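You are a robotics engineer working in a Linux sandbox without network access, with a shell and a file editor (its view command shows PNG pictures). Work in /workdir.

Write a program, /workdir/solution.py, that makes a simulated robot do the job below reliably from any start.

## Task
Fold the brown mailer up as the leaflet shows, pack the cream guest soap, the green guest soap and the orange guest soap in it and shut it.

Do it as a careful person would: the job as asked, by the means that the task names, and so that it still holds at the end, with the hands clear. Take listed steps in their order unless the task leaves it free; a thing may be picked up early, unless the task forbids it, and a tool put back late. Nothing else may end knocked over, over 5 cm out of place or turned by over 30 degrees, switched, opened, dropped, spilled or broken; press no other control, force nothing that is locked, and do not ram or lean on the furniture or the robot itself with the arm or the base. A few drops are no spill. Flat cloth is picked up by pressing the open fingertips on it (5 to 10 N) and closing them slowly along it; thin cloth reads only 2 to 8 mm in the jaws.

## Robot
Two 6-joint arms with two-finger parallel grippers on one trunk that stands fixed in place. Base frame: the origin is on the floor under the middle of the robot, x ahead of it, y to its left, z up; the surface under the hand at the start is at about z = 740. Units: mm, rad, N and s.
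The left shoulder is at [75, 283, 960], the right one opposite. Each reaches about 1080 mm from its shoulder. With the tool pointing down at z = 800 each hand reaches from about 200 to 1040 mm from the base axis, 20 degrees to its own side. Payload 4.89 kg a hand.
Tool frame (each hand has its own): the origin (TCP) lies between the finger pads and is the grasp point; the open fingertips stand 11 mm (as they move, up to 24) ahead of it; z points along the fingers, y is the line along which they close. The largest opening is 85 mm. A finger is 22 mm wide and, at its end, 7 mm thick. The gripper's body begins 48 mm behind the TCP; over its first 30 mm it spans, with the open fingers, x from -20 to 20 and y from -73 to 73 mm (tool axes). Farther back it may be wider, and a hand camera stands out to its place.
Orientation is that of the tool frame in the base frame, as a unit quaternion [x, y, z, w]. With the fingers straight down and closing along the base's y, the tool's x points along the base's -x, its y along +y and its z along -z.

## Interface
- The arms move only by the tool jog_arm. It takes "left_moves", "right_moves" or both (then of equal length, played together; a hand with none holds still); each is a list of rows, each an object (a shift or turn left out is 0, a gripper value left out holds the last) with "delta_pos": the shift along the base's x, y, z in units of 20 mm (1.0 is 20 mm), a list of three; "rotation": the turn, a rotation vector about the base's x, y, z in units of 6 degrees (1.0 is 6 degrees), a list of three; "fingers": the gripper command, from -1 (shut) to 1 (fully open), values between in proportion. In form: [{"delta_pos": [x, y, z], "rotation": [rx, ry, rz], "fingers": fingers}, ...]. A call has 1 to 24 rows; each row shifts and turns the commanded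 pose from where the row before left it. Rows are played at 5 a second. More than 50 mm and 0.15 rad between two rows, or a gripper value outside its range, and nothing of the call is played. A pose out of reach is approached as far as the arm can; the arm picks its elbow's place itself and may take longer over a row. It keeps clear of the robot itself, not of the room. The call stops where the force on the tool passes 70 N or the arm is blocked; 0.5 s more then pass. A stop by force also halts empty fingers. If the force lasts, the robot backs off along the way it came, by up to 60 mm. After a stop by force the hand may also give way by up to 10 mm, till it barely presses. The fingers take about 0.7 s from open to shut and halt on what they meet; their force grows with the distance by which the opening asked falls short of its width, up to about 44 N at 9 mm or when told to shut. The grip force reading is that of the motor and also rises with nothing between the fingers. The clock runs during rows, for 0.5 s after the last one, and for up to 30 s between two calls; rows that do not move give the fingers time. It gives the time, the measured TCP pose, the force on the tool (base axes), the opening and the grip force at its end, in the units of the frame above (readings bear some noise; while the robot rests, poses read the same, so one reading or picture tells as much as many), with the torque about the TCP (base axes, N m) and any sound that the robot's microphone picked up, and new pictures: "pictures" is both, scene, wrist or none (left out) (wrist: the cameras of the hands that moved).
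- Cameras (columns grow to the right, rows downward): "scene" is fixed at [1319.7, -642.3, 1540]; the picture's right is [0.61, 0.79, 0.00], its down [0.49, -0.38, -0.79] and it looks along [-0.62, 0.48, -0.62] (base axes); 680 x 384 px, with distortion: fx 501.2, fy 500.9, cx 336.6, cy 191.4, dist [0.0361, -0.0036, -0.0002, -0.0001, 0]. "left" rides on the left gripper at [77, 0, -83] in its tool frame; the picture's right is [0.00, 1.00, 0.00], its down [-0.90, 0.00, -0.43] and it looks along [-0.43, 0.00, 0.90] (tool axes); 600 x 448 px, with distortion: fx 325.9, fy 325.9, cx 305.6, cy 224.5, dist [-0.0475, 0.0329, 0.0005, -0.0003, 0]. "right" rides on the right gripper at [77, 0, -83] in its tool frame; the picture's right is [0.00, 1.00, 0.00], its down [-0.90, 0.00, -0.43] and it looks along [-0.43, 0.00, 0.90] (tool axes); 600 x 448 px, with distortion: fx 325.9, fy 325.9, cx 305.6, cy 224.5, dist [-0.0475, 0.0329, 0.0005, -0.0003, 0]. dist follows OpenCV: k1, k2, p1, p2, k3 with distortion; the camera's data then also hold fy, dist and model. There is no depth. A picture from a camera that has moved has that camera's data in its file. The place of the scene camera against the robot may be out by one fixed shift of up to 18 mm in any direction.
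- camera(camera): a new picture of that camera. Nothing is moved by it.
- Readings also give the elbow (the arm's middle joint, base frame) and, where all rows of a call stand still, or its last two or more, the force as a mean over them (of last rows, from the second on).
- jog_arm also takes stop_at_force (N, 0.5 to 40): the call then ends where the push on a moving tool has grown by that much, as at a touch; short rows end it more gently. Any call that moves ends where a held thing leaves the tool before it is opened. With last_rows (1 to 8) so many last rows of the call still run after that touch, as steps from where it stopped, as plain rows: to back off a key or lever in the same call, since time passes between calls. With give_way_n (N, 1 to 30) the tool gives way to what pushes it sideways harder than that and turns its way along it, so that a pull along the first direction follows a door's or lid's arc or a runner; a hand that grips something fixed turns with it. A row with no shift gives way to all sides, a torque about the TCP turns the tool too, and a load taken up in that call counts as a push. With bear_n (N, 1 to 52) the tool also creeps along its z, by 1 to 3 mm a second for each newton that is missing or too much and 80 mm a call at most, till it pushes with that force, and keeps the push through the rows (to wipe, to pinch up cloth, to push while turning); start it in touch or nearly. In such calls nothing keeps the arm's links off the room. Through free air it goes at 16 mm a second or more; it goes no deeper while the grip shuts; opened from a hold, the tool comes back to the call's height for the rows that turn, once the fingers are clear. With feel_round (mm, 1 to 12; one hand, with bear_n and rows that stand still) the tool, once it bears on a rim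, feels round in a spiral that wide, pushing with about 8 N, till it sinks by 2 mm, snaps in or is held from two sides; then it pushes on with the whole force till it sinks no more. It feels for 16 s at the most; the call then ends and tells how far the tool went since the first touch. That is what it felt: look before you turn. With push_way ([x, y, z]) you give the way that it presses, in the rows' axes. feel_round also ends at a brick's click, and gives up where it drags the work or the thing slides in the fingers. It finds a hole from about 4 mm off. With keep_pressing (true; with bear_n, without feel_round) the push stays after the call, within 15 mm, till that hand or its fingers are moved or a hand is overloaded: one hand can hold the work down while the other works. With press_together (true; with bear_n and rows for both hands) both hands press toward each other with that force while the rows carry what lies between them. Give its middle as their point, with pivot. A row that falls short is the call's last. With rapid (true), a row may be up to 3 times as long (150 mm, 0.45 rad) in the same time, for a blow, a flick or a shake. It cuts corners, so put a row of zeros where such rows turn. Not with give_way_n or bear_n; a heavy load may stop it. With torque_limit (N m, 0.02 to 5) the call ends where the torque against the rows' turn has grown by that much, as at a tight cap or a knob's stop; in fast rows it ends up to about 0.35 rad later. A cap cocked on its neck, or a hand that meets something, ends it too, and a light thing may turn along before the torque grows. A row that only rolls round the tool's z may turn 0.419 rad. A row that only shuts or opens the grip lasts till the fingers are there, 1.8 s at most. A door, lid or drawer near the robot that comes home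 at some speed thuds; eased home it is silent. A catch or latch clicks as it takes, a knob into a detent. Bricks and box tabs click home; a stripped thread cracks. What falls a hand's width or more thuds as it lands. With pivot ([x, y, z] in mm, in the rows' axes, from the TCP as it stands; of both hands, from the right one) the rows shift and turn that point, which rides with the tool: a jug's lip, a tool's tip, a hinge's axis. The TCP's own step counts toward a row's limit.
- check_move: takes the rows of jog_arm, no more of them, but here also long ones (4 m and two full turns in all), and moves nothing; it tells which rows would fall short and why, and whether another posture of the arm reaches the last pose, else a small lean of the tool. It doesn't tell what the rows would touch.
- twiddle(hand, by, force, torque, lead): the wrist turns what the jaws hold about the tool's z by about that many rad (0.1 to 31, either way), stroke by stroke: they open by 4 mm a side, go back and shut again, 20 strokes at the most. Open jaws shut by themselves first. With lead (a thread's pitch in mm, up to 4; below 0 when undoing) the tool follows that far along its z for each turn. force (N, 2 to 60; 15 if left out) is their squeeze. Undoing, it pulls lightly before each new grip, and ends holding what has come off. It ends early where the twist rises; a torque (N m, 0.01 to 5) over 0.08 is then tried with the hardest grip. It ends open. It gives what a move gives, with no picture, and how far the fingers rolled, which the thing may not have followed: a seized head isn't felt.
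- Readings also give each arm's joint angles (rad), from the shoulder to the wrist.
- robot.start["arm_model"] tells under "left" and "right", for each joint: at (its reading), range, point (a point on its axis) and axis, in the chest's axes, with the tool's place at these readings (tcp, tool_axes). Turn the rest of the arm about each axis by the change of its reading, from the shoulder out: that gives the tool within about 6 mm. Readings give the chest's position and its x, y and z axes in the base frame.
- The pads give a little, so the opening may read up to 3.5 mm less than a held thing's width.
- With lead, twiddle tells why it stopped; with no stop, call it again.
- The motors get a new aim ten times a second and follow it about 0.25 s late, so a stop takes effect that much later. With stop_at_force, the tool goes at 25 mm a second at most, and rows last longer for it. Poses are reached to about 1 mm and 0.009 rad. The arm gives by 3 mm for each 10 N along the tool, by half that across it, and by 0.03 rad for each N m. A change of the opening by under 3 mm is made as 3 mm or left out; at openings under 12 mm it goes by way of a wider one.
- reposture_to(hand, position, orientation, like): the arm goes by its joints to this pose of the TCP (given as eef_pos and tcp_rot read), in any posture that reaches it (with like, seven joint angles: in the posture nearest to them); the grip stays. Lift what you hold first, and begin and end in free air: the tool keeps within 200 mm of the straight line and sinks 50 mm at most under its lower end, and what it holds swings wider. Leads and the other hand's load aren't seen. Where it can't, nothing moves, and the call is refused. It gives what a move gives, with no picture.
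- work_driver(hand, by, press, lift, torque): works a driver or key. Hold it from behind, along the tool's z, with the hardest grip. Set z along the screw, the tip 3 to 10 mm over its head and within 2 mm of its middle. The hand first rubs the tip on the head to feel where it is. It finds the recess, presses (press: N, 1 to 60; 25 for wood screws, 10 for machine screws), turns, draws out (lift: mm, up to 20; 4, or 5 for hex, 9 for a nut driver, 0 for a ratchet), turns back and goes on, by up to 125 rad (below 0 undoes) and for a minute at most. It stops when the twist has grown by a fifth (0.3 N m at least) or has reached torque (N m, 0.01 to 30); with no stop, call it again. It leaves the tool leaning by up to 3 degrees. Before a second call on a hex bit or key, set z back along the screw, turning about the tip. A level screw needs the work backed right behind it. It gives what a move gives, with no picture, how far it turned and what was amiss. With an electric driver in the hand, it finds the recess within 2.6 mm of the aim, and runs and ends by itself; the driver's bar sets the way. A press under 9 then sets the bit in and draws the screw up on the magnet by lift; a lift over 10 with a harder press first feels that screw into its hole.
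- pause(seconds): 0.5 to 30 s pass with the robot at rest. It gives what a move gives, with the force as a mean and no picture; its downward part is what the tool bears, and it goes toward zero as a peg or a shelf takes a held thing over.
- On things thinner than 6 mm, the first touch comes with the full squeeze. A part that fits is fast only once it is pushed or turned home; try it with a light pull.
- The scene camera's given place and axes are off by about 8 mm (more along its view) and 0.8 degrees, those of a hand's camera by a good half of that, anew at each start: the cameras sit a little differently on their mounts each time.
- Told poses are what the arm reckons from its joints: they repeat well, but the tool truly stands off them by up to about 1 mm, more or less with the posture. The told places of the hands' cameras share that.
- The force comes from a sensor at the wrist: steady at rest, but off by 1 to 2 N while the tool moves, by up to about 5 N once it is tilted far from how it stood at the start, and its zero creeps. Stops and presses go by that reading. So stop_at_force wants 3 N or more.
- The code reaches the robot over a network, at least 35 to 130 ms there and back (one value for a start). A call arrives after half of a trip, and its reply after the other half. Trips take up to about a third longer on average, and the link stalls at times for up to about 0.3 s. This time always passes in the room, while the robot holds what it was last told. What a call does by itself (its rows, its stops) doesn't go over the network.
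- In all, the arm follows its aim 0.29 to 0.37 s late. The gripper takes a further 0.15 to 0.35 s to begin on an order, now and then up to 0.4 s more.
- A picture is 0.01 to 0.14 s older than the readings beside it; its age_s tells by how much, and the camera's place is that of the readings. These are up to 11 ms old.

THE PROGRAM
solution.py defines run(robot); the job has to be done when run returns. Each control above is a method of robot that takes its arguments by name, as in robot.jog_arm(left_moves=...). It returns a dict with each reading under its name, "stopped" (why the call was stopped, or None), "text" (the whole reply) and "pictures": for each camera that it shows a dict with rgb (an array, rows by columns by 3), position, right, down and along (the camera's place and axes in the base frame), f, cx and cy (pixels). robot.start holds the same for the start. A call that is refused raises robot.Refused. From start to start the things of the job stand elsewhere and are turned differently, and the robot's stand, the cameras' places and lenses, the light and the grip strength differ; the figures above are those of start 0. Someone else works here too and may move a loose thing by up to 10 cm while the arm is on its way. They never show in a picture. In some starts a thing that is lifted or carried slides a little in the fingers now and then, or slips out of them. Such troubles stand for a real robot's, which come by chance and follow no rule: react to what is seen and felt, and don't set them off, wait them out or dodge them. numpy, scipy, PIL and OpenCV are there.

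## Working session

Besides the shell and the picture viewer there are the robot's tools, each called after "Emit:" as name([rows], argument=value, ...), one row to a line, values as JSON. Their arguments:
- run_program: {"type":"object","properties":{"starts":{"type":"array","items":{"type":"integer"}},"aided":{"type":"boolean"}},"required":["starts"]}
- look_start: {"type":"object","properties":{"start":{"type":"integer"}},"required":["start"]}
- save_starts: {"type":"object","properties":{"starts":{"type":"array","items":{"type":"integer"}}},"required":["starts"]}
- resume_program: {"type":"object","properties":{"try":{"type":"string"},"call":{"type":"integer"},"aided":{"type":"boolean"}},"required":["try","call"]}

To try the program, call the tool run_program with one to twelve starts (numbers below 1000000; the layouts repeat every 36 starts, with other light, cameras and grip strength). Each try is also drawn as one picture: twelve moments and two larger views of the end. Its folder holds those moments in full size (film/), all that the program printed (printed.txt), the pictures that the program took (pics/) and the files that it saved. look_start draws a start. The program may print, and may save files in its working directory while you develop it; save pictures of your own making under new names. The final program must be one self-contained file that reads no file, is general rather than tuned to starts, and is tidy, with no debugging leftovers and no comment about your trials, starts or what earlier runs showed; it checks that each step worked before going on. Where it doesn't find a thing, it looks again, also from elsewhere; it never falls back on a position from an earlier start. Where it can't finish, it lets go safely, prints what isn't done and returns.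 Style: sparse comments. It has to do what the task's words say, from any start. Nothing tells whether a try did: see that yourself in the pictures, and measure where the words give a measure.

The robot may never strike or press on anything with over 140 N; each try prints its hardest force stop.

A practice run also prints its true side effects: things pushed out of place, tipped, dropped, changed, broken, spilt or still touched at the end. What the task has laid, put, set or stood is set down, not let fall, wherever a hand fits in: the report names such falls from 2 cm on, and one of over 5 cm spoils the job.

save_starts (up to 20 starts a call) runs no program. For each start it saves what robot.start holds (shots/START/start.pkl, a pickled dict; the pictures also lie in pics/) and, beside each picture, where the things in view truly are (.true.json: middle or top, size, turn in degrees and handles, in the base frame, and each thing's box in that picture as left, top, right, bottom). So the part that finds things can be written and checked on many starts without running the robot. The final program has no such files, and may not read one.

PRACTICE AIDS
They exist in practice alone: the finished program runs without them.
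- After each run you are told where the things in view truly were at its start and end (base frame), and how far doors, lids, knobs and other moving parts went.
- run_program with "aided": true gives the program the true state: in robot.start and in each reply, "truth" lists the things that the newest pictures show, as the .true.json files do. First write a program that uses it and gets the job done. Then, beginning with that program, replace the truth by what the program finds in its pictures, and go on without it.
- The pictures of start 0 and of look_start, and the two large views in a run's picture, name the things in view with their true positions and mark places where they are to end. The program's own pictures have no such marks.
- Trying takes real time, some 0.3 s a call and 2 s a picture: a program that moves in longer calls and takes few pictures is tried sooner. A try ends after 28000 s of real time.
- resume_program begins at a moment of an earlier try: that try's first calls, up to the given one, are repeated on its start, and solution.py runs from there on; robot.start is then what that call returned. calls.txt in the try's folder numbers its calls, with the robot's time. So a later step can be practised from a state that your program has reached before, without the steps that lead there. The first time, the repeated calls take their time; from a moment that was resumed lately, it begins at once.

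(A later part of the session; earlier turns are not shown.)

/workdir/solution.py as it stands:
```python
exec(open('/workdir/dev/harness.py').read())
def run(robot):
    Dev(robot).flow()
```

```bash
cd /workdir; sed -n 300,600p dev/src/h_job.py
```

```text
        """Rolls the inner wall over the ears, squeezes it flat and draws it down till its tabs click."""
        hands = self.hands
        clicks = hands.clicks
        self.move_jaws(side, (60, 102, 40), step=6, settle=2)
        self.move_jaws(side, (65, 100, 29), step=4, settle=2)
        self.move_jaws(side, (76, 100, 20), (76, 100, 13), step=4, settle=2)
        self.move_jaws(side, (94.5, 94.5, 13), step=4, settle=4)
        if hands.width(side) > 11:
            self.move_jaws(side, (94.5, 94.5, 19), step=3, settle=2)
        for depth in (14, 19):
            if hands.width(side) < 11 and hands.clicks < clicks + 2:
                self.move_jaws(side, (94.5, 94.5, hands.measured(side)[2] - TABLE - depth), step=3, settle=3)
        z = hands.measured(side)[2] - TABLE
        self.move_jaws(side, (94.5, 94.5, z), (75, 114, z + 1), settle=3)
        self.move_jaws(side, (75, 114, 110), (130, 170, 130))
        return hands.clicks > clicks

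    def press_wall(self, side, way=ON_WALL):
        self.hands.travel(side, mirrored(shifted(way, 10, 20, 60), side), 120)
        self.hands.move(side, [shifted(way, z=12)])
        self.hands.move(side, [shifted(way, z=-16)], step=8, settle=1)

    def fold_side(self, side):
        hands = self.hands
        wall, top, inner = (f'{NAME[side]} {name}' for name in ('outer wall', 'wall top', 'inner wall'))
        self.hold(-side, ON_FLOOR, 35)
        if wall in self.angles:
            self.catch_side(side)
        elif self.raise_side(side):
            self.angles.update({wall: 50, top: 50, inner: 55})
            self.crease_top(side)
        locked = wall in self.angles and self.roll_side(side)
        hands.park(side)
        self.let_go(-side)
        if locked:
            self.angles.update({wall: 89.5, top: 80, inner: 99}, front=88, back=88)
        self.inspect(['lid', 'flap'])
        return locked

    # ---- packing

    def in_mailer(self, soap):
        """The soap's place in the box frame, or None if it lies outside."""
        x, y, _, yaw = in_box(vec(*soap[:2], 0, soap[2], 0, 0, 0), self.place)[:4]
        return vec(x, y, (yaw + 90) % 180 - 90) if abs(x) < 56 and abs(y) < 90 else None

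    def contents(self, colours):
        """The soaps that are seen in the box."""
        view = self.look(LEFT, ways=[ABOVE])[0]
        found = {colour: find_soap(view, colour, self.place[:2], 70, boxed=True) for colour in colours}
        return {colour: soap for colour, (score, soap) in found.items()
                if score > 0.35 and self.in_mailer(soap) is not None}

    def spot_soap(self, colour):
        """Looks from above where it was last, then all round."""
        near, tray = self.last_seen[colour], self.room.tray
        for spot in (near, tray, near + [0, -150], near + [0, 150], near + [-150, 0], self.place[:2] + [150, 0]):
            way = vec(max(spot[0] - 20, 400), np.clip(spot[1], self.place[1] - 50, 480), TABLE + 300, 0, 0, 0, 85)
            score, soap = find_soap(self.view_from(LEFT, in_box(within_reach(way), self.place)), colour, spot, 240)
            if score > 0.42 and self.in_mailer(soap) is None:
                return soap
        raise Trouble(f'the {colour} soap is not to be seen')

    def holding_soap(self):
        return 15 < self.hands.aim[LEFT][6] < self.hands.width(LEFT) - 6

    def approach(self, colour, soap, endwise):
        """Gives the grip, or None. The last look is from just above, as the soap may be moved meanwhile."""
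        hands = self.hands
        grip = soap_grip(soap, np.degrees(np.arctan2(soap[1] - 420, soap[0] - 60)) - 45, endwise)
        hands.travel(LEFT, in_box(within_reach(backed(grip, 230)), self.place))
        for _ in range(3):
            hands.go(left=[in_box(within_reach(backed(grip, 110)), self.place)], settle=1)
            score, seen = find_soap(hands.view(LEFT), colour, soap[:2], 130)
            if score < 0.35:
                break
            moved, soap = np.linalg.norm(seen[:2] - soap[:2]), seen
            self.last_seen[colour], grip = soap[:2], soap_grip(soap, grip[3], endwise)
            if moved < 20:
                return in_box(grip, self.place)
        return None

    def lower(self, way, force):
        """Down to the waypoint or to a touch; gives where the hand is then."""
        try:
            self.hands.go(left=[way], step=8, carrying=True, stop_at_force=force)
        except Blocked:
            pass
        return self.hands.here(LEFT)

    def grasp(self, grip, width):
        """Gives the grip as it was taken, or None."""
        hands = self.hands
        hands.go(left=[backed(grip, max(hands.here(LEFT)[2] - 10, 60) / 2 + 20)])
        reached = self.lower(grip, 10)
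        if reached[2] > grip[2] + 1:
            reached = backed(reached, 3)
        hands.go(left=[opened(reached, width - 12)], settle=3)
        if abs(hands.width(LEFT) - width) < 5:
            return hands.here(LEFT)
        hands.go(left=[reached, reached, backed(reached, 90)])
        return None

    def release(self):
        hands = self.hands
        way = opened(hands.here(LEFT), hands.width(LEFT) + 8)
        hands.go(left=[way], settle=3)
        hands.go(left=[backed(way, 30)], step=10)
        hands.go(left=[backed(way, 110)])

    def carry(self, ways):
        return self.hands.go(left=ways, step=25, carrying=True) and self.holding_soap()

    def carry_to_front(self, grip, y, yaw):
        """Low over the table, round the box."""
        ways = [backed(grip, 34)]
        height, pitch = ways[0][2], -grip[4:6] @ cos_sin(grip[3])
        for spot, turn in (((max(grip[0], 135), grip[1]), grip[3]), ((135, y), yaw)):
            ways.append(shifted(turned(vec(0, 0, height, 0, -pitch, 0, grip[6]), turn), *spot))
        return self.carry(ways if grip[0] < 130 else ways[::2])

    def set_down(self):
        self.lower(raised(self.hands.here(LEFT), 8), 6)
        self.release()

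    def stow(self, grip, slot, boxed):
        """Takes the held soap to its slot. If it meets something on the way in, it is set down before the box."""
        hands = self.hands
        extra, pitch = grip[2] - 11, -grip[4:6] @ cos_sin(grip[3])
        slot = vec(*slot[:4], pitch, slot[5], grip[6])
        over = backed(slot, 84 + extra - slot[2])
        before = vec(135, slot[1], 80 + extra, -180, pitch, 0, grip[6])
        if boxed:
            arrived = self.carry([backed(grip, 40), backed(slot, 34 + extra)])
        else:
            arrived = self.carry_to_front(grip, slot[1], -180) and self.carry([before, over])
        if arrived and self.lower(slot, 8)[2] > slot[2] + extra + 14 and self.holding_soap():
            self.carry([over, before])
            self.set_down()
        else:
            self.release()

    def pack(self, colour, slot):
        """A soap that is hemmed in is taken by its ends and moved to the free table first."""
        hands = self.hands
        hemmed, soap = False, self.contents([colour]).get(colour)
        for _ in range(8):
            boxed = soap is not None
            if boxed:
                x, y, yaw = self.in_mailer(soap)
                if hemmed or abs(x - slot[0]) < 11 and abs(y - slot[1]) < 5 and abs(yaw) < 8:
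                    return True
                grip = vec(x, y, 11, yaw - 180, 8, np.clip(-y / 4.3, -12, 12), 56)
                hands.travel(LEFT, backed(grip, 200))
            else:
                grip = self.approach(colour, self.spot_soap(colour), hemmed)
            if grip is not None:
                endwise = grip[6] > 80
                grip = self.grasp(grip, 70 if endwise else 46)
                hemmed = grip is None and not endwise
            if grip is not None:
                if not endwise:
                    self.stow(grip, slot, boxed)
                elif self.carry_to_front(grip, 0, -90):
                    self.set_down()
                else:
                    self.release()
                self.last_seen[colour] = hands.aim[LEFT][:2]
            hands.go(left=[in_box(within_reach(backed(hands.aim[LEFT], TABLE + 250 - hands.aim[LEFT][2])), self.place)])
            soap = self.contents([colour]).get(colour)
        return False

    def pack_between(self, colour):
        others = self.contents([other for other in SOAPS if other != colour])
        middle = np.mean([self.in_mailer(soap)[1] for soap in others.values()]) if len(others) == 2 else 0
        return self.pack(colour, shifted(SLOTS[2], y=middle))

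    # ---- shutting

    def fold_wing(self, side):
        hands = self.hands
        hands.park(LEFT)
        self.press_wall(-side, UPRIGHT_ON_WALL if side == LEFT else ON_WALL)
        hands.travel(side, mirrored(shifted(WING[0], y=50, z=20), side))
        hands.move(side, WING, step=15)
        hands.wait(7)
        hands.move(side, [*WING[-2:-5:-1], shifted(WING[-4], y=30), shifted(WING[-4], 10, 50, 60)], step=20)
        hands.park(side)
        self.let_go(-side)
        name = NAME[side] + ' wing'
        self.angles[name] = 88
        return self.stands(self.inspect(['lid', 'flap'])[0], name, 75)

    def shut_lid(self):
        """Folds the flap well under, carries it down behind the front wall and presses the lid home."""
        hands = self.hands
        lid, flap = self.angles['lid'] + self.angles['back'] - 90, self.angles['flap']
        self.press_wall(LEFT)
        first = tucking(lid, flap - 12, 46.5, 0)
        hands.travel(RIGHT, shifted(first, z=15))
        hands.go(right=[first] + [tucking(lid + a, max(f, flap + 5), 46.5, 0)
                                  for a, f in ((0, flap + 10), (0, 50), (2, 65), (6, 80))], step=10)
        hands.go(right=[tucking(*way) for way in ((18, 88, 37, 5), (32, 94, 37, 10), (45, 100, 37, 15))], step=12)
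        hands.go(right=[tucking(*way) for way in ((56, 106, 37, 20), (64, 108, 37, 20))], step=8)
        hands.go(right=[tucking(71, 106, 37, 20)], step=5)
        hands.go(right=[shifted(hands.here(RIGHT), 25), (75, 0, 125, 0, 0, 0, 0), (35, 0, 120, 0, 0, 0, 0)])
        hands.go(right=[(35, 0, 66, 0, 0, 0, 0)], step=12)
        hands.go(right=[(35, 0, 50, 0, 0, 0, 0)], step=4, settle=2)
        hands.wait(8)
        hands.go(right=[(35, 0, 150, 0, 0, 0, 0)])
        self.let_go(LEFT)
        self.angles.update(lid=90, flap=89)
        self.inspect(['lid'])
        return self.angles['lid'] > 84

    # ---- the whole job

    def withdraw(self):
        """Lets go of whatever is held and takes both hands up, the way they came."""
        hands = self.hands
        if self.holding_soap():
            self.set_down()
        for side in (hands.blocked, -hands.blocked):
            way = hands.here(side)
            if hands.width(side) > way[6] + 1.5:
                way = opened(way, min(hands.width(side) + 30, 85))
            for _ in range(3):
                try:
                    hands.go(**{NAME[side]: [way, way, backed(way, np.clip(220 - way[2], 0, 150))]}, step=20)
                    break
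                except Blocked:
                    way = hands.here(side)

    def attempt(self, step, *arguments):
        for _ in range(4):
            try:
                if step(*arguments):
                    return
            except Blocked:
                self.withdraw()
                self.hands.park(LEFT)
                self.inspect()
        raise Trouble('it did not come out right in four attempts')

    def steps(self):
        yield 'finding the mailer', self.survey
        yield 'drawing the blank near', self.bring_blank
        yield 'raising the back wall', self.raise_back_wall
        yield 'raising the front wall', self.raise_front_wall
        yield 'squaring the back wall', self.square_back_wall
        for side in (RIGHT, LEFT):
            yield f'making room on the {NAME[side]}', self.make_room, side_poses(side), WALLED_SHAPE
            yield f'folding the {NAME[side]} ears in', self.fold_ears, side
            yield f'rolling the {NAME[side]} wall', self.fold_side, side
        yield 'making room for packing', self.make_room, last_poses(), BOX_SHAPE
        yield 'packing the cream soap', self.pack, 'cream', SLOTS[0]
        yield 'packing the green soap', self.pack, 'green', SLOTS[1]
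        yield 'packing the orange soap', self.pack_between, 'orange'
        for side in (LEFT, RIGHT):
            yield f'folding the {NAME[side]} wing', self.fold_wing, side
        yield 'shutting the lid', self.shut_lid


def run(robot):
    job = Job(robot)
    steps = list(job.steps())
    for i, (name, *step) in enumerate(steps):
        try:
            job.attempt(*step)
        except (Trouble, robot.Refused) as trouble:
            print(f'Stopped at {name}: {trouble}. Not done: ' + ', '.join(step[0] for step in steps[i:]) + '.')
            job.withdraw()
            return
    print('The mailer is folded, holds the three soaps and is shut.')
```

```bash
cd /workdir; cat dev/harness.py; cat dev/lg.sh dev/tr.sh dev/py dev/sub.py
```

```text
import glob,pickle,time,json,os,sys
for f in sorted(glob.glob('/workdir/dev/src/*.py')): exec(compile(open(f).read(),f,'exec'))
np.set_printoptions(precision=1,suppress=True,linewidth=190)
_print=print
def print(*a,**k):
    _print(*a,**k,file=open('log.txt','a')) if 'robot_link' in sys.argv[0] or os.environ.get('X') is None and os.path.exists('solution.py') and not os.path.exists('dev') else _print(*a,**k)
def tname(n):
    n=n[13:].replace('left','L').replace('right','left').replace('L','right').replace('lid wing','wing').replace('tuck ','')
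    return {'front wall':'front','back wall':'back'}.get(n,n)
def short(n): return n.replace('left ','L').replace('right ','R').replace(' wall','').replace('wall ','').replace(' ear','E')
class Spy:
    """wraps the robot: keeps truth, counts calls"""
    def __init__(s,robot): s.r=robot; s.start=robot.start; s.Refused=robot.Refused; s.ang={}; s.place=None; s.soaps={}; s.n=0; s.note(robot.start); s.t=robot.start.get('time',0)
    def note(s,rep):
        for t in rep.get('truth',None) or []:
            if 'now' in t: s.ang[tname(t['name'])]=t['now']
            elif t['name']=='brown mailer': s.place=vec(*t['centre'][:2],(t['yaw']-90+90)%180-90)
            elif t['name'].endswith('soap'): s.soaps[t['name'].split()[0]]=vec(*t['centre'],t['yaw'],t['tilt'])
        s.t=rep.get('time',getattr(s,'t',0))
        st=rep.get('stopped')
        if st and 'left the tool' not in st: print('   STOP',s.n,st[:150])
        return rep
    job=None; verbose=False
    def trace(s,k,kw,rep):
        h=s.job.hands; old=h.reply; h.reply=rep; out=f'{s.n} {k[:3]} t={rep["time"]:.0f}'
        for side in NAME:
            w=in_box(h.measured(side),h.place); f=h.force(side)
            out+=f' {NAME[side][0].upper() if NAME[side]+"_moves" in kw else NAME[side][0]}'+' '.join(f'{v:.0f}' for v in w[:6]).join('[]')+f' w{h.width(side):.1f} F'+' '.join(f'{v:.0f}' for v in f).join('()')
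        out+=' '+' '.join(l[:60] for l in rep['text'].splitlines() if 'heard' in l)
        if rep.get('stopped'): out+=' STOP '+rep['stopped'][:90]
        if rep.get('truth'): out+=' | '+' '.join(f'{short(tname(t["name"]))}={t["now"]:.0f}' for t in rep['truth'] if 'now' in t and abs(t['now'])>1.5)+(f' d={s.place-h.place}' if s.place is not None else '')
        h.reply=old; open('trace.txt','a').write(out+'\n')
        if s.verbose: print(out)
    def __getattr__(s,k):
        def f(**kw):
            s.n+=1; rep=s.note(getattr(s.r,k)(**kw))
            if k!='camera' and s.job: s.trace(k,kw,rep)
            return rep
        return f
TAG=f'{time.time():.0f}_{os.getpid()}_{np.random.randint(1000)}'
_find=find_soap; SOAPLOG=[]
def find_soap(view,colour,centre,span,boxed=False):
    sc,p=_find(view,colour,centre,span,boxed); T=Dev.me.spy.soaps.get(colour) if hasattr(Dev,'me') else None
    if hasattr(Dev,'me'):
        SOAPLOG.append(dict(view=(view.data,view.mount.copy()),colour=colour,centre=centre,span=span,boxed=boxed,truth=T,place=Dev.me.place.copy(),found=(sc,p))); pickle.dump(SOAPLOG,open(f'/workdir/dev/data/soap{TAG}.pkl','wb'))
        e='' if T is None else f'err {vec(*(p[:2]-T[:2]),(p[2]-T[3]+90)%180-90)} z={T[2]:.0f} tilt={T[4]:.0f}'
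        print(f'  {colour} {span} {sc:.2f}',in_box(vec(*p[:2],0,p[2],0,0,0),Dev.me.place)[[0,1,3]],e)
        if Dev.me.use_truth and T is not None and boxed: return 1.0,T[[0,1,3]]
    return sc,p
class Dev(Job):
    use_truth=False; store=True
    def __init__(s,robot):
        s.spy=Spy(robot); super().__init__(s.spy); s.spy.job=s; Dev.me=s; s.seen={}; s.log=[]; s.states=[]; print('TAG',TAG)
    def refit(s,views,loose=(),calibrate=False,least=40):
        p0,a0=s.place.copy(),dict(s.angles)
        ok=super().refit(views,loose,calibrate,least)
        T=s.spy
        if s.store:
            s.log.append(dict(views=[(v.data,v.mount.copy()) for v in views],place0=p0,angles0=a0,loose=loose,cal=calibrate,place=T.place,angles=dict(T.ang),step=getattr(s,'step','')))
            pickle.dump(s.log,open(f'/workdir/dev/data/{TAG}.pkl','wb'))
        if T.place is not None:
            ch=' '.join(f'{short(k)}={v:.0f}' for k,v in T.ang.items() if k not in loose and abs(v-s.seen.get(k,0))>2.5 and not s.seen.update({k:v}))
            print(f'  #{T.n}',ok,'moved',T.place-p0,'err',s.place-T.place,*[f'{short(k)}={T.ang.get(k,0):.0f}({s.angles.get(k,0)-T.ang.get(k,0):+.0f})' for k in loose],'|',ch,views[0].mount if calibrate else '')
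            if s.use_truth:
                s.hands.place=T.place.copy(); s.angles.update({k:T.ang.get(k,0) for k in loose}); return True
        else: print(f'  #{T.n}',ok,s.place,*[f'{short(k)}={s.angles.get(k,0):.0f}' for k in loose])
        return ok
    def do(s,name,*a):
        s.step=name+str([x for x in a if isinstance(x,(int,str))]); open('trace.txt','a').write(s.step+'\n'); r=getattr(s,name)(*a); print(f'{s.step} -> {r if not isinstance(r,list) else 0} #{s.spy.n} t={s.spy.t:.0f}'); s.save(); return r
    def save(s):
        h=s.hands
        s.states.append(dict(t=h.reply['time'],p=vec(*h.reply['left_eef_pos'],*h.reply['right_eef_pos']),n=s.spy.n,aim=dict(h.aim),place=h.place.copy(),mounts={k:v.copy() for k,v in h.mounts.items()},angles=dict(s.angles),room=s.room and s.room.__dict__,ang=dict(s.spy.ang),last=dict(s.last_seen),extra=getattr(s,'extra',{})))
        pickle.dump(s.states,open(f'/workdir/dev/states2/{TAG}.pkl','wb'))
    def restore(s,n):
        S=[x for f in sorted(glob.glob('/workdir/dev/states2/*.pkl'))[::-1] for x in pickle.load(open(f,'rb')) if x['n']==n]
        r=s.hands.reply
        if 'left_eef_pos' not in r: r=s.hands.reply=s.spy.r.pause(seconds=0.5); s.spy.n+=1
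        p=vec(*r['left_eef_pos'],*r['right_eef_pos']); x=min(S,key=lambda x:round(np.abs(x['p']-p).sum()))
        h=s.hands; h.aim,h.place,h.mounts,s.angles,s.extra=x['aim'],x['place'],x['mounts'],x['angles'],x['extra']; s.spy.ang=x['ang']; s.seen=dict(x['ang']); s.last_seen=x.get('last',{}); s.spy.n+=n
        if x['room']: s.room=Room.__new__(Room); s.room.__dict__=x['room']
        print('restored',n,np.abs(x['p']-p).max().round(1))
    def attempt(s,step,*a):
        def f(*a):
            try: return s.do(step.__name__,*a)
            except Blocked as e: print('  BLOCKED',step.__name__,f'#{s.spy.n}',str(e)[:100]); raise
        super().attempt(f,*a)
    def flow(s,first=0,last=99):
        try:
            for name,*st in list(s.steps())[first:last]: s.attempt(*st)
            print('DONE'); _print('DONE')
        except Trouble as e: print('TROUBLE',name,e); _print('TROUBLE',name,e)
#!/bin/bash
# compact log: steps, failures, large errors
for r in "$@"; do echo "== $r"; python3 - $r <<'P'
import sys,re
o=''
for l in open(f'/workdir/runs/{sys.argv[1]}/log.txt'):
    l=l.rstrip()
    m=re.match(r'(\w+)\[(.*)\] -> (\w+) #(\d+)',l)
    if m: o+=f" {m[1][:12]}{m[2].replace(chr(39),'')}{'' if m[3]=='True' else '!FAIL'}#{m[4]}"; continue
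    m=re.match(r'\s+#(\d+) (\w+) moved \[(.*?)\] err \[(.*?)\](.*)',l)
    if m:
        mv,er=[list(map(float,x.split())) for x in (m[3],m[4])]; an=[x for x in re.findall(r'\w+=-?\d+\([-+]\d+\)',m[5]) if abs(int(re.search(r'\((.*)\)',x)[1]))>7]
        if m[2]!='True' or max(map(abs,er[:2]))>3 or abs(er[2])>1.5 or an or max(map(abs,mv[:2]))>19 or abs(mv[2])>4: o+=f'\n   #{m[1]} {m[2]} moved {mv} err {er} {" ".join(an)}\n'
        continue
    m=re.match(r'\s+(cream|green|orange) (\d+) (\S+) \[.*\] err \[(.*)\] z=(\d+)',l)
    if m:
        e=list(map(float,m[4].split())); d=max(map(abs,e[:2])); o+=f" ({m[1][0]}{m[2]}:{m[3]}{'x' if d>20 else '' if d<4 else f' e{d:.0f}'})"; continue
    if l.startswith('TAG'): o+=l[4:]; continue
    o+='\n'+l[:150]+'\n'
print(re.sub(r'\n+','\n',o))
P
done
#!/bin/bash
awk -v a=$2 -v b=$3 '$1+0>=a && $1+0<=b' /workdir/runs/$1/trace.txt | sed -E -e 's/ jog//' -e 's/STOP stopped in (row [0-9]+) \([a-z ]+\): the held thing left the tool[^|]*/LEFT-TOOL \1 /' -e "s/ (${4:-zzz})[A-Za-z]*=[-0-9]+//g" | cut -c1-${5:-230}
#!/bin/bash
cd /workdir; f=$1; python3 -c "import sys; sys.path.insert(0,'dev'); sys.argv=sys.argv[1:]; __name__='__main__'; exec(open('$f').read())" "$@"
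def sub(f,a,b):
    f=f if '/' in f or '.' in f else __import__('glob').glob(f'/workdir/dev/src/{f}_*.py')[0]
    s=open(f).read(); assert s.count(a)==1,(f,a,s.count(a)); open(f,'w').write(s.replace(a,b))
```

```bash
cd /workdir; ls runs | tail -8; grep -n "STOP" runs/056_start0/trace.txt | grep -v "left the tool" | cut -c1-260 | head -8; echo; dev/tr.sh 056_start0 150 170 'zzz' 200
```

```text
052_start33
053_start33
054_start33
055_start33
056_start0
056_start2
056_start20
056_start5
131:143 jog t=347 l[5 36 4 -90 7 5] w0.0 F(-1 1 6) R[-2 -219 -0 90 -0 1] w0.0 F(-0 0 2)  STOP stopped in row 6 (left hand): the force on the tool passed its limit at 70 N (the readings | front=83 back=83 LfrontE=-15 LbackE=-12 RfrontE=85 d=[2.  2.2 0.3]
145:158 jog t=380 l[7 36 4 -90 7 5] w0.0 F(-0 0 5) R[-0 -220 -0 90 0 1] w0.0 F(0 0 1)  STOP stopped in row 6 (left hand): the force on the tool passed its limit at 70 N (the readings | front=83 back=83 LfrontE=-15 LbackE=-12 RfrontE=85 d=[3.3 1.7 0.2]
253:271 jog t=652 L[0 229 1 -90 0 0] w0.0 F(-2 -1 1) r[4 -36 4 90 7 -6] w0.0 F(-2 1 6)  STOP stopped in row 3 (left hand): the force on the tool passed its limit at 70 N (the readings | Linner=2 Rinner=99 front=90 Router=90 RfrontE=90 Rtop=80 RbackE=90 back=89
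268:287 jog t=686 L[1 230 1 -90 -0 -0] w8.0 F(1 -0 1) r[6 -35 4 90 7 -6] w0.0 F(-0 0 4)  STOP stopped in row 3 (left hand): the force on the tool passed its limit at 70 N (the readings | Linner=2 Rinner=99 front=90 Router=90 RfrontE=90 Rtop=80 RbackE=90 back=8
283:303 jog t=720 L[-1 229 0 -90 0 0] w0.0 F(-1 -0 0) r[6 -34 4 90 7 -6] w0.0 F(-0 0 4)  STOP stopped in row 4 (left hand): the force on the tool passed its limit at 70 N (the readings | Linner=2 Rinner=99 front=90 Router=90 RfrontE=90 Rtop=80 RbackE=90 back=8
298:319 jog t=753 L[-1 222 0 -90 0 -0] w0.0 F(-1 -0 0) r[6 -35 4 90 7 -6] w0.0 F(-0 0 4)  STOP stopped in row 6 (left hand): the force on the tool passed its limit at 70 N (the readings | Linner=2 Rinner=99 front=90 Router=90 RfrontE=90 Rtop=80 RbackE=90 back=

151 t=366 l[62 354 239 -60 -0 -0] w60.0 F(-0 -1 1) R[64 -320 337 60 0 0] w59.2 F(0 0 -0)  | Lwing=-6 LfrontE=-15 LbackE=-12 flap=25 RfrontE=85 d=[ 2.3 -1.3  0.2]
152 t=370 L[16 36 104 -90 7 6] w0.0 F(0 -0 1) r[64 -320 329 60 0 0] w59.2 F(0 0 -0)  | Lwing=-6 flap=25 front=83 back=83 LfrontE=-15 LbackE=-12 RfrontE=85 d=[ 2.3 -1.3  0.2]
153 t=371 L[5 34 12 -90 7 6] w0.0 F(-0 -0 1) r[64 -320 329 60 0 0] w59.2 F(0 -0 -0)  | front=83 back=83 LfrontE=-15 LbackE=-12 Lwing=-6 RbackE=93 RfrontE=85 d=[ 2.3 -1.3  0.2]
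154 t=372 L[5 35 4 -90 7 6] w0.0 F(-7 -0 32) r[63 -320 329 60 0 0] w59.2 F(0 -0 -0)  | front=83 back=83 LfrontE=-15 LbackE=-12 Lwing=-6 RbackE=93 RfrontE=85 d=[ 2.3 -1.3  0.2]
155 t=373 L[5 35 4 -90 7 6] w0.0 F(-5 -0 37) r[63 -320 329 60 0 0] w59.2 F(0 -0 0)  | front=83 back=83 LfrontE=-15 LbackE=-12 Lwing=-6 RbackE=93 RfrontE=85 d=[ 2.3 -1.3  0.2]
156 t=377 l[5 35 4 -90 7 6] w0.0 F(-4 0 37) R[-0 -229 75 90 -0 0] w0.0 F(0 0 0)  | front=83 back=83 LfrontE=-15 LbackE=-12 Lwing=-6 d=[ 2.3 -1.3  0.2]
157 t=379 l[5 35 4 -90 7 6] w0.0 F(-4 0 36) R[-1 -230 8 90 -0 0] w0.0 F(0 -0 0)  | front=83 back=83 LfrontE=-15 LbackE=-12 Lwing=-6 d=[ 2.3 -1.3  0.2]
158 t=380 l[7 36 4 -90 7 5] w0.0 F(-0 0 5) R[-0 -220 -0 90 0 1] w0.0 F(0 0 1)  STOP stopped in row 6 (left hand): the force on the tool passed its limit at 70 N (the readings | front=83 back=83 Lfront
159 t=383 l[7 36 4 -90 7 5] w0.0 F(0 1 4) R[-0 -218 149 90 -0 1] w0.0 F(0 0 -0)  | front=83 back=83 LfrontE=-15 LbackE=-12 Lwing=-6 RbackE=93 RfrontE=85 d=[3.3 1.7 0.2]
160 t=386 L[24 50 151 -90 7 5] w0.0 F(-0 -0 0) r[-0 -218 149 90 0 1] w0.0 F(0 -0 -0)  | flap=25 Lwing=-6 front=83 LfrontE=-15 back=83 LbackE=-12 d=[3.3 1.7 0.2]
161 t=389 L[61 355 234 -60 -0 0] w60.0 F(-0 -1 1) r[-0 -218 149 90 0 1] w0.0 F(0 -0 0)  | RfrontE=85 RbackE=93 flap=25 back=83 front=83 d=[3.3 1.7 0.2]
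162 t=393 l[61 355 239 -60 -0 0] w60.0 F(-0 -0 0) R[47 -1 242 -0 16 -0] w85.2 F(0 -0 0)  | flap=25 Lwing=-6 front=83 RfrontE=85 back=83 RbackE=93 LfrontE=-15 LbackE=-12 d=[3.3 1.7 0.2]
164 t=395 l[61 355 239 -60 -0 0] w60.0 F(-0 -1 1) R[-73 -2 305 -0 -0 0] w85.2 F(0 -0 0)  | flap=25 Lwing=-6 back=83 RbackE=93 LbackE=-12 front=83 RfrontE=85 d=[3.3 1.7 0.2]
166 t=399 l[60 352 239 -60 -0 0] w60.0 F(-0 -1 0) R[65 -321 338 60 -0 -0] w60.0 F(1 -0 0)  | Lwing=-6 LfrontE=-15 LbackE=-12 flap=25 RfrontE=85 d=[ 2.9 -1.8  0.4]
167 t=402 L[14 35 105 -90 7 6] w0.0 F(-0 -0 1) r[65 -321 330 60 -0 -0] w60.0 F(0 0 0)  | flap=25 Lwing=-6 front=83 back=83 LfrontE=-15 LbackE=-12 RfrontE=85 RbackE=93 d=[ 2.9 -1.8  0.4]
168 t=403 L[4 35 13 -90 7 6] w0.0 F(-0 -1 1) r[65 -321 330 60 -0 -0] w60.0 F(0 0 0)  | front=83 back=83 LfrontE=-15 LbackE=-12 Lwing=-6 RbackE=93 RfrontE=85 d=[ 2.9 -1.8  0.4]
169 t=405 L[4 35 4 -90 7 6] w0.0 F(-6 -0 31) r[64 -321 330 60 -0 -0] w60.0 F(0 -0 0)  | front=83 back=83 LfrontE=-15 LbackE=-12 Lwing=-6 RbackE=93 RfrontE=85 d=[ 2.9 -1.8  0.4]
170 t=406 L[4 35 4 -90 7 6] w0.0 F(-4 0 37) r[64 -321 330 60 -0 -0] w60.0 F(1 -0 0)  | front=83 back=83 LfrontE=-15 LbackE=-12 Lwing=-6 RbackE=93 RfrontE=85 d=[ 2.9 -1.8  0.4]
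```

```bash
cd /workdir; ls runs/056_start0 | head -20; grep -n "STOP" runs/056_start0/log.txt | head -3; sed -n '143,144p;158p;271p' runs/056_start0/calls.txt | cut -c1-400; grep -l "passed its limit" runs/*/trace.txt | while read f; do echo $f $(grep -c "passed its limit" $f); done
```

```text
calls.txt
film
film.png
log.txt
pics
printed.txt
solution.py
trace.txt
19:   STOP 143 stopped in row 6 (left hand): the force on the tool passed its limit at 70 N (the readings are from after the stop); the commanded pose is now the mea
22:   STOP 158 stopped in row 6 (left hand): the force on the tool passed its limit at 70 N (the readings are from after the stop); the commanded pose is now the mea
33:   STOP 271 stopped in row 3 (left hand): the force on the tool passed its limit at 70 N (the readings are from after the stop); the commanded pose is now the mea
143 346.9 s jog_arm
144 350.4 s jog_arm
158 380.5 s jog_arm
271 651.6 s jog_arm
runs/055_start33/trace.txt 1
runs/056_start0/trace.txt 6
```

```bash
cd /workdir; for r in 056_start2 056_start5 056_start20 056_start0; do echo $r; grep -E "^[0-9]+ jog" runs/$r/trace.txt | awk '{print}' | grep -E "(R|L)\[[-0-9]+ [-0-9]+ (-0|0|-1|1) " | sed -E 's/ \| .*//; s/STOP.*/STOP/' | cut -c1-150 | head -14; done
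```

```text
056_start2
23 jog t=39 l[-150 60 6 -45 -1 31] w0.0 F(0 -1 37) R[-277 40 0 -0 1 0] w0.0 F(-23 -0 13) 
26 jog t=45 l[-149 60 6 -45 -1 31] w0.0 F(4 0 38) R[-275 40 -0 -0 0 -0] w0.0 F(-13 -0 7) 
71 jog t=162 l[-23 66 6 -90 -11 26] w0.0 F(-14 3 43) R[119 24 -0 -0 -1 -0] w0.0 F(8 -0 4) 
74 jog t=168 l[-23 66 6 -90 -11 26] w0.0 F(-15 2 44) R[118 23 0 -0 -1 -0] w0.0 F(16 -0 2) 
77 jog t=174 l[-23 66 6 -90 -11 26] w0.0 F(-15 3 44) R[116 24 -0 -0 -0 -0] w0.0 F(4 -1 2) 
99 jog t=228 l[-23 66 7 -90 -11 26] w0.0 F(-13 3 44) R[118 25 -0 0 -1 -0] w0.0 F(5 -1 6) 
102 jog t=234 l[-23 66 7 -90 -11 26] w0.0 F(-13 2 44) R[117 25 -0 0 -0 -0] w0.0 F(4 -1 4) 
171 jog t=424 l[6 34 3 -90 7 6] w0.0 F(-4 3 35) R[-2 -220 -0 90 -0 1] w0.0 F(-1 -19 3) 
174 jog t=429 l[6 35 3 -90 7 5] w0.0 F(-4 5 36) R[-2 -219 1 90 -0 1] w0.0 F(0 -13 1) 
234 jog t=586 L[2 219 -0 -90 -0 -1] w0.0 F(-2 16 9) r[4 -34 3 90 7 -6] w0.0 F(-3 -2 34) 
237 jog t=592 L[1 217 -1 -90 -0 -1] w0.0 F(-3 11 9) r[5 -36 3 90 7 -5] w0.0 F(-5 -5 36) 
056_start5
23 jog t=40 l[-150 59 7 -45 -1 31] w0.0 F(3 0 43) R[-274 39 -0 0 0 0] w0.0 F(-12 -1 8) 
26 jog t=46 l[-149 59 7 -45 -1 31] w0.0 F(4 0 45) R[-273 39 -0 0 0 0] w0.0 F(-10 0 4) 
70 jog t=161 l[-23 65 7 -90 -11 26] w0.0 F(-11 3 47) R[120 19 -0 -0 -1 -0] w0.0 F(17 -1 1) 
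143 jog t=358 l[6 36 3 -90 7 5] w0.0 F(-5 2 40) R[-1 -218 -0 90 -0 1] w0.0 F(-1 -15 5) 
146 jog t=364 l[6 36 3 -90 7 5] w0.0 F(-4 4 40) R[-2 -217 -0 90 -0 1] w0.0 F(-1 -13 1) 
056_start20
23 jog t=40 l[-150 59 7 -45 -1 31] w0.0 F(2 0 40) R[-275 40 -0 -0 1 0] w0.0 F(-14 -2 9) 
26 jog t=46 l[-149 59 7 -45 -1 31] w0.0 F(5 -0 40) R[-274 40 0 -0 0 0] w0.0 F(-9 -2 4) 
44 jog t=90 l[-152 60 6 -45 -1 31] w0.0 F(0 0 39) R[-275 40 0 0 0 0] w0.0 F(-11 -1 6) 
47 jog t=95 l[-151 60 6 -45 -1 31] w0.0 F(1 -0 39) R[-274 39 -0 0 0 0] w0.0 F(-7 -2 3) 
92 jog t=215 l[-22 65 7 -90 -10 26] w0.0 F(-12 3 45) R[120 21 0 -0 -1 0] w0.0 F(19 -2 1) 
95 jog t=221 l[-22 65 7 -90 -10 26] w0.0 F(-11 3 44) R[118 22 1 -0 -1 0] w0.0 F(11 -1 2) 
164 jog t=410 l[5 36 3 -90 7 6] w0.0 F(-4 3 35) R[-1 -220 0 90 0 1] w0.0 F(-1 -19 4) 
167 jog t=416 l[5 37 3 -90 7 6] w0.0 F(-4 5 34) R[-1 -219 0 90 0 1] w0.0 F(-1 -12 1) 
226 jog t=573 L[1 219 0 -90 -0 -1] w0.0 F(-2 12 8) r[6 -35 4 90 7 -6] w0.0 F(-4 -5 37) 
229 jog t=578 L[1 217 -0 -90 0 -1] w0.0 F(-3 11 6) r[6 -36 4 90 7 -5] w0.0 F(-3 -7 37) 
056_start0
23 jog t=39 l[-151 60 7 -45 -1 31] w0.0 F(3 -1 42) R[-274 41 0 0 1 0] w0.0 F(-17 -0 8) 
26 jog t=44 l[-150 60 7 -45 -1 31] w0.0 F(4 -1 42) R[-273 40 -0 0 0 0] w0.0 F(-12 -2 4) 
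70 jog t=157 l[-22 66 8 -90 -11 25] w0.0 F(-12 2 48) R[121 22 0 -0 -1 0] w0.0 F(19 -2 0) 
73 jog t=162 l[-22 66 8 -90 -11 26] w0.0 F(-13 0 47) R[119 23 1 -0 -0 -0] w0.0 F(12 1 2) 
143 jog t=347 l[5 36 4 -90 7 5] w0.0 F(-1 1 6) R[-2 -219 -0 90 -0 1] w0.0 F(-0 0 2)  STOP
158 jog t=380 l[7 36 4 -90 7 5] w0.0 F(-0 0 5) R[-0 -220 -0 90 0 1] w0.0 F(0 0 1)  STOP
173 jog t=412 l[4 36 4 -90 7 6] w0.0 F(-4 4 36) R[-1 -220 -0 90 -0 1] w0.0 F(-1 -19 9) 
176 jog t=417 l[5 37 4 -90 7 6] w0.0 F(-3 5 36) R[-2 -219 -0 90 0 0] w0.0 F(-2 -11 5) 
268 jog t=647 L[1 218 0 -90 -0 -0] w0.0 F(-4 18 14) r[4 -35 3 90 7 -6] w0.0 F(-2 -3 36) 
271 jog t=652 L[0 229 1 -90 0 0] w0.0 F(-2 -1 1) r[4 -36 4 90 7 -6] w0.0 F(-2 1 6)  STOP
287 jog t=686 L[1 230 1 -90 -0 -0] w8.0 F(1 -0 1) r[6 -35 4 90 7 -6] w0.0 F(-0 0 4)  STOP
303 jog t=720 L[-1 229 0 -90 0 0] w0.0 F(-1 -0 0) r[6 -34 4 90 7 -6] w0.0 F(-0 0 4)  STOP
319 jog t=753 L[-1 222 0 -90 0 -0] w0.0 F(-1 -0 0) r[6 -35 4 90 7 -6] w0.0 F(-0 0 4)  STOP
```

```bash
cd /workdir; for r in 053_start33 054_start33 055_start33 056_start2 056_start20 056_start0 056_start5; do echo $r; grep -i "heard" runs/$r/trace.txt | sed -E 's/ jog//; s/ (front|back|[LR](front|back)E|[LR]wing|flap|lid)=[-0-9]+//g; s/STOP[^|]*/STOP /' | cut -c1-220; done; dev/tr.sh 056_start5 160 172 'front|back|[LR]front|[LR]back|flap|lid|[LR]wing' 190
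```

```text
053_start33
135 t=426 l[6 36 8 -90 7 5] w0.0 F(-5 6 36) R[-0 -96 13 180 -0 0] w9.2 F(-7 -8 25) heard: click, click | Rinner=101 Router=90 Rtop=80 d=[ 2.1 -1.4 -0. ]
054_start33
152 t=476 l[6 35 3 -90 7 6] w0.0 F(-3 3 37) R[2 -95 11 180 -0 0] w9.2 F(-9 -12 40) heard: click, click | Rinner=101 Router=90 Rtop=80 d=[ 3.1 -0.4 -0. ]
055_start33
056_start2
197 t=486 l[7 34 3 -90 6 6] w0.0 F(-1 -3 35) R[0 -95 14 180 -0 0] w9.2 F(-13 -7 44) heard: click, click | Rinner=97 Router=90 Rtop=84 d=[ 0.6  0.3 -0.1]
260 t=649 L[-1 92 15 -179 -0 -0] w9.6 F(-11 -4 44) r[5 -36 3 90 6 -6] w0.0 F(-3 -2 37) heard: click, click | Linner=100 Louter=90 Ltop=80 Rinner=96 Router=90 Rtop=83 d=[-1.8 -2.7  1.7]
056_start20
189 t=473 l[6 36 3 -90 6 6] w0.0 F(-0 2 32) R[1 -95 14 180 -0 0] w9.7 F(-11 -6 43) heard: click, click | Rinner=97 Router=90 Rtop=84 d=[ 4.   0.2 -0.2]
252 t=635 L[0 92 16 -179 -0 -1] w9.7 F(-7 -1 42) r[7 -36 4 90 6 -5] w0.0 F(-0 -6 38) heard: click, click | Linner=99 Louter=90 Ltop=81 Rinner=96 Router=90 Rtop=83 d=[ 2.2 -2.3  1.7]
056_start0
221 t=525 l[5 35 4 -90 7 6] w0.0 F(-1 3 35) R[-1 -97 12 180 -0 1] w9.2 F(-9 -16 46) heard: click, click | Rinner=100 Router=90 Rtop=80 d=[ 4.  -2.7  0.8]
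056_start5
160 t=405 l[7 36 3 -90 7 5] w0.0 F(-1 2 39) R[-1 -91 61 180 -0 0] w0.0 F(0 -1 0)  | Rtop=55 Rinner=29 Router=85 d=[4.6 2.  0.7]
161 t=407 l[7 36 3 -90 7 5] w0.0 F(-1 1 40) R[-1 -104 57 180 -0 0] w59.5 F(1 -0 0)  | Rtop=57 Rinner=32 Router=87 d=[4.6 2.  0.7]
162 t=408 l[7 36 3 -90 7 5] w0.0 F(-2 1 40) R[-0 -104 46 180 -0 -0] w59.5 F(-0 -0 2)  | Rtop=74 Router=86 Rinner=50 d=[4.6 2.  0.7]
163 t=411 l[7 36 3 -90 7 5] w0.0 F(-1 1 40) R[-1 -80 45 180 -0 -0] w41.9 F(-0 -1 -0)  | Rtop=68 Rinner=51 Router=86 d=[4.6 2.  0.7]
164 t=412 l[7 36 3 -90 7 5] w0.0 F(-1 1 40) R[-1 -82 31 180 -0 0] w33.6 F(1 1 2)  | Rtop=76 Rinner=61 Router=88 d=[4.6 2.  0.7]
165 t=414 l[7 36 3 -90 7 5] w0.0 F(-1 1 40) R[-1 -87 16 180 -0 -0] w23.7 F(-0 2 1)  | Rinner=83 Router=88 Rtop=79 d=[4.6 2.  0.7]
166 t=416 l[7 36 3 -90 7 5] w0.0 F(-1 1 39) R[-0 -93 15 180 -0 -0] w9.3 F(-2 1 0)  | Rinner=110 Router=90 Rtop=70 d=[4.6 2.  0.7]
167 t=419 l[7 36 3 -90 6 5] w0.0 F(0 1 39) R[-0 -93 14 180 -0 -0] w9.3 F(-6 -4 28)  | Rinner=110 Router=90 Rtop=70 d=[4.6 2.  0.7]
168 t=420 l[7 36 3 -90 6 5] w0.0 F(1 2 38) R[0 -93 13 180 -0 -0] w9.3 F(-8 -6 38)  | Rinner=106 Router=90 Rtop=75 d=[4.6 2.  0.7]
169 t=423 l[7 36 3 -90 7 5] w0.0 F(-1 1 39) R[-0 -93 14 180 -0 -0] w38.1 F(0 0 -0)  | Rinner=105 Router=90 Rtop=74 d=[4.6 2.  0.7]
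170 t=425 l[7 36 3 -90 7 5] w0.0 F(-1 2 40) R[-0 -149 131 180 -0 -0] w38.1 F(-0 0 -0)  | Rtop=74 Rinner=105 d=[4.6 2.  0.7]
171 t=430 l[7 36 3 -90 7 5] w0.0 F(-1 1 40) R[116 -317 328 61 -0 0] w59.2 F(-0 0 -0)  | Rinner=105 Rtop=74 d=[4.6 2.  0.7]
172 t=431 L[15 45 110 -90 7 6] w0.0 F(-0 -0 0) r[117 -317 331 61 0 0] w59.2 F(-0 0 -0)  | Rtop=74 Rinner=105 d=[3.6 2.  0.7]
```

```bash
cd /workdir; for r in 056_start2 056_start20 056_start0 056_start5; do echo $r; grep -E "flap=" runs/$r/log.txt | sed -E 's/ True moved \[[^]]*\]//; s/\|.*//' | cut -c1-110 | tail -9; head -1 runs/$r/log.txt; done; cat dev/fit_test.py | head -30
```

```text
056_start2
  #90 err [ 2.6  0.3 -0.2] back=54(+0) lid=1(-1) flap=24(+4) front=11(-1) 
  #115 err [2.7 0.1 0.2] back=54(+0) lid=1(-2) flap=24(+5) front=86(+1) 
  #133 err [ 1.3  0.8 -0.4] back=88(+2) flap=25(-6) front=85(+0) 
  #143 err [ 0.3  0.6 -0.1] 
  #163 err [1.4 0.7 0.1] lid=1(-9) flap=25(-357) front=82(+0) 
  #206 err [ 1.  -0.1  0.2] lid=-1(+1) flap=25(-366) 
  #226 err [1.8 0.7 0.3] lid=-1(+2) flap=25(-367) front=89(+2) 
  #269 err [-0.1 -0.3 -0.3] lid=-1(+4) flap=28(-372) 
  #272 err [-1.3 -0.4  0.2] 
TAG 1798402641_5689_479
056_start20
  #83 err [ 0.3  0.6 -0.1] back=55(-1) lid=1(+1) flap=24(+1) 
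  #108 err [0.7 0.8 0.4] back=54(-1) lid=1(+1) flap=24(+1) front=87(+2) 
  #126 err [-1.1  1.1  0. ] back=87(+0) flap=25(-2) front=87(+1) 
  #136 err [-2.6  0.8  0.2] 
  #156 err [-3.   0.8  0.2] lid=1(-7) flap=25(+24) front=82(-1) 
  #198 err [-2.1  1.1  0.2] lid=-1(+2) flap=25(-2) 
  #218 err [-3.2  1.3  0.3] lid=-1(+3) flap=25(-6) front=89(-2) 
  #261 err [-2.6  0.6  0.1] lid=-1(+4) flap=31(-6) 
  #264 err [-2.5 -0.6  0.1] 
TAG 1798402641_5681_603
056_start0
  #43 err [-1.8  0.8 -0.3] flap=51(-0) 
  #61 err [-0.9  1.1 -0.6] back=55(+1) lid=1(-2) flap=24(+5) 
  #86 err [ 0.6  1.5 -0.1] back=54(-0) lid=1(-1) flap=24(+4) front=87(+2) 
  #104 err [-1.   1.1 -0.1] back=87(+1) flap=25(-1) front=87(+1) 
  #115 err [-2.1  1.5 -0.4] 
  #135 err [-2.   1.8 -0.3] lid=1(-6) flap=25(+9) front=83(-0) 
  #207 err [-3.   2.7 -0.8] lid=-1(-2) flap=31(-1) 
  #230 err [-1.8  2.5 -0.6] lid=-1(+1) flap=25(-2) 
  #260 err [-2.   1.7 -0.3] lid=-1(+2) flap=25(-7) front=90(+0) 
TAG 1798402641_5673_490
056_start5
  #61 err [ 0.2 -1.  -0.3] back=55(+0) lid=1(-1) flap=25(+2) 
  #86 err [-0.4 -0.9 -0.7] back=54(-0) lid=1(+0) flap=25(+1) front=87(+2) 
  #104 err [-1.7 -1.9 -0.1] back=87(+1) flap=25(-1) front=87(+1) 
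  #115 err [-3.  -1.3 -0.6] 
  #135 err [-3.6 -1.  -0.7] lid=1(-8) flap=25(+29) front=82(-1) 
  #177 err [-3.5  0.1 -1.2] lid=1(-4) flap=25(+0) 
  #200 err [-3.8  1.  -1.1] lid=1(-4) flap=25(-0) 
  #223 err [-3.9  0.1 -0.2] lid=1(-3) flap=25(-1) 
  #246 err [-4.5  0.1 -0.3] lid=1(-4) flap=25(-1) 
TAG 1798402641_5693_538
exec(open('/workdir/dev/harness.py').read())
def entries(pats):
    for p in pats:
        for f in sorted(glob.glob(f'/workdir/dev/data/{p}*.pkl')):
            for e in pickle.load(open(f,'rb')):
                if e['place'] is not None: e['V']=[View(d,m.copy()) for d,m in e['views']]; yield e
if __name__=='__main__':
  for e in entries(sys.argv[1:]):
    V=e['V']; T=e['angles']
    p,a,pts=fit_mailer(V,e['place0'],e['angles0'],e['loose'],e['cal'])
    print(e['step'][:22],len(pts),p-e['place'],*[f'{short(k)}={T.get(k,0):.0f}({a.get(k,0)-T.get(k,0):+.0f})' for k in e['loose']])
    if a.get('back',0)>75:
        o=[]
        for n in [f'{s} {w} ear' for s in('left','right') for w in('front','back')]+['flap','left wing','right wing']:
            b,sc=edge_angle(V,p,a,n,np.arange(-30,130,3)); o.append(f'{short(n)} {T.get(n,0):.0f}:{b} ({sc.max()/np.median(sc):.1f})')
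        print('     ',*o)
```

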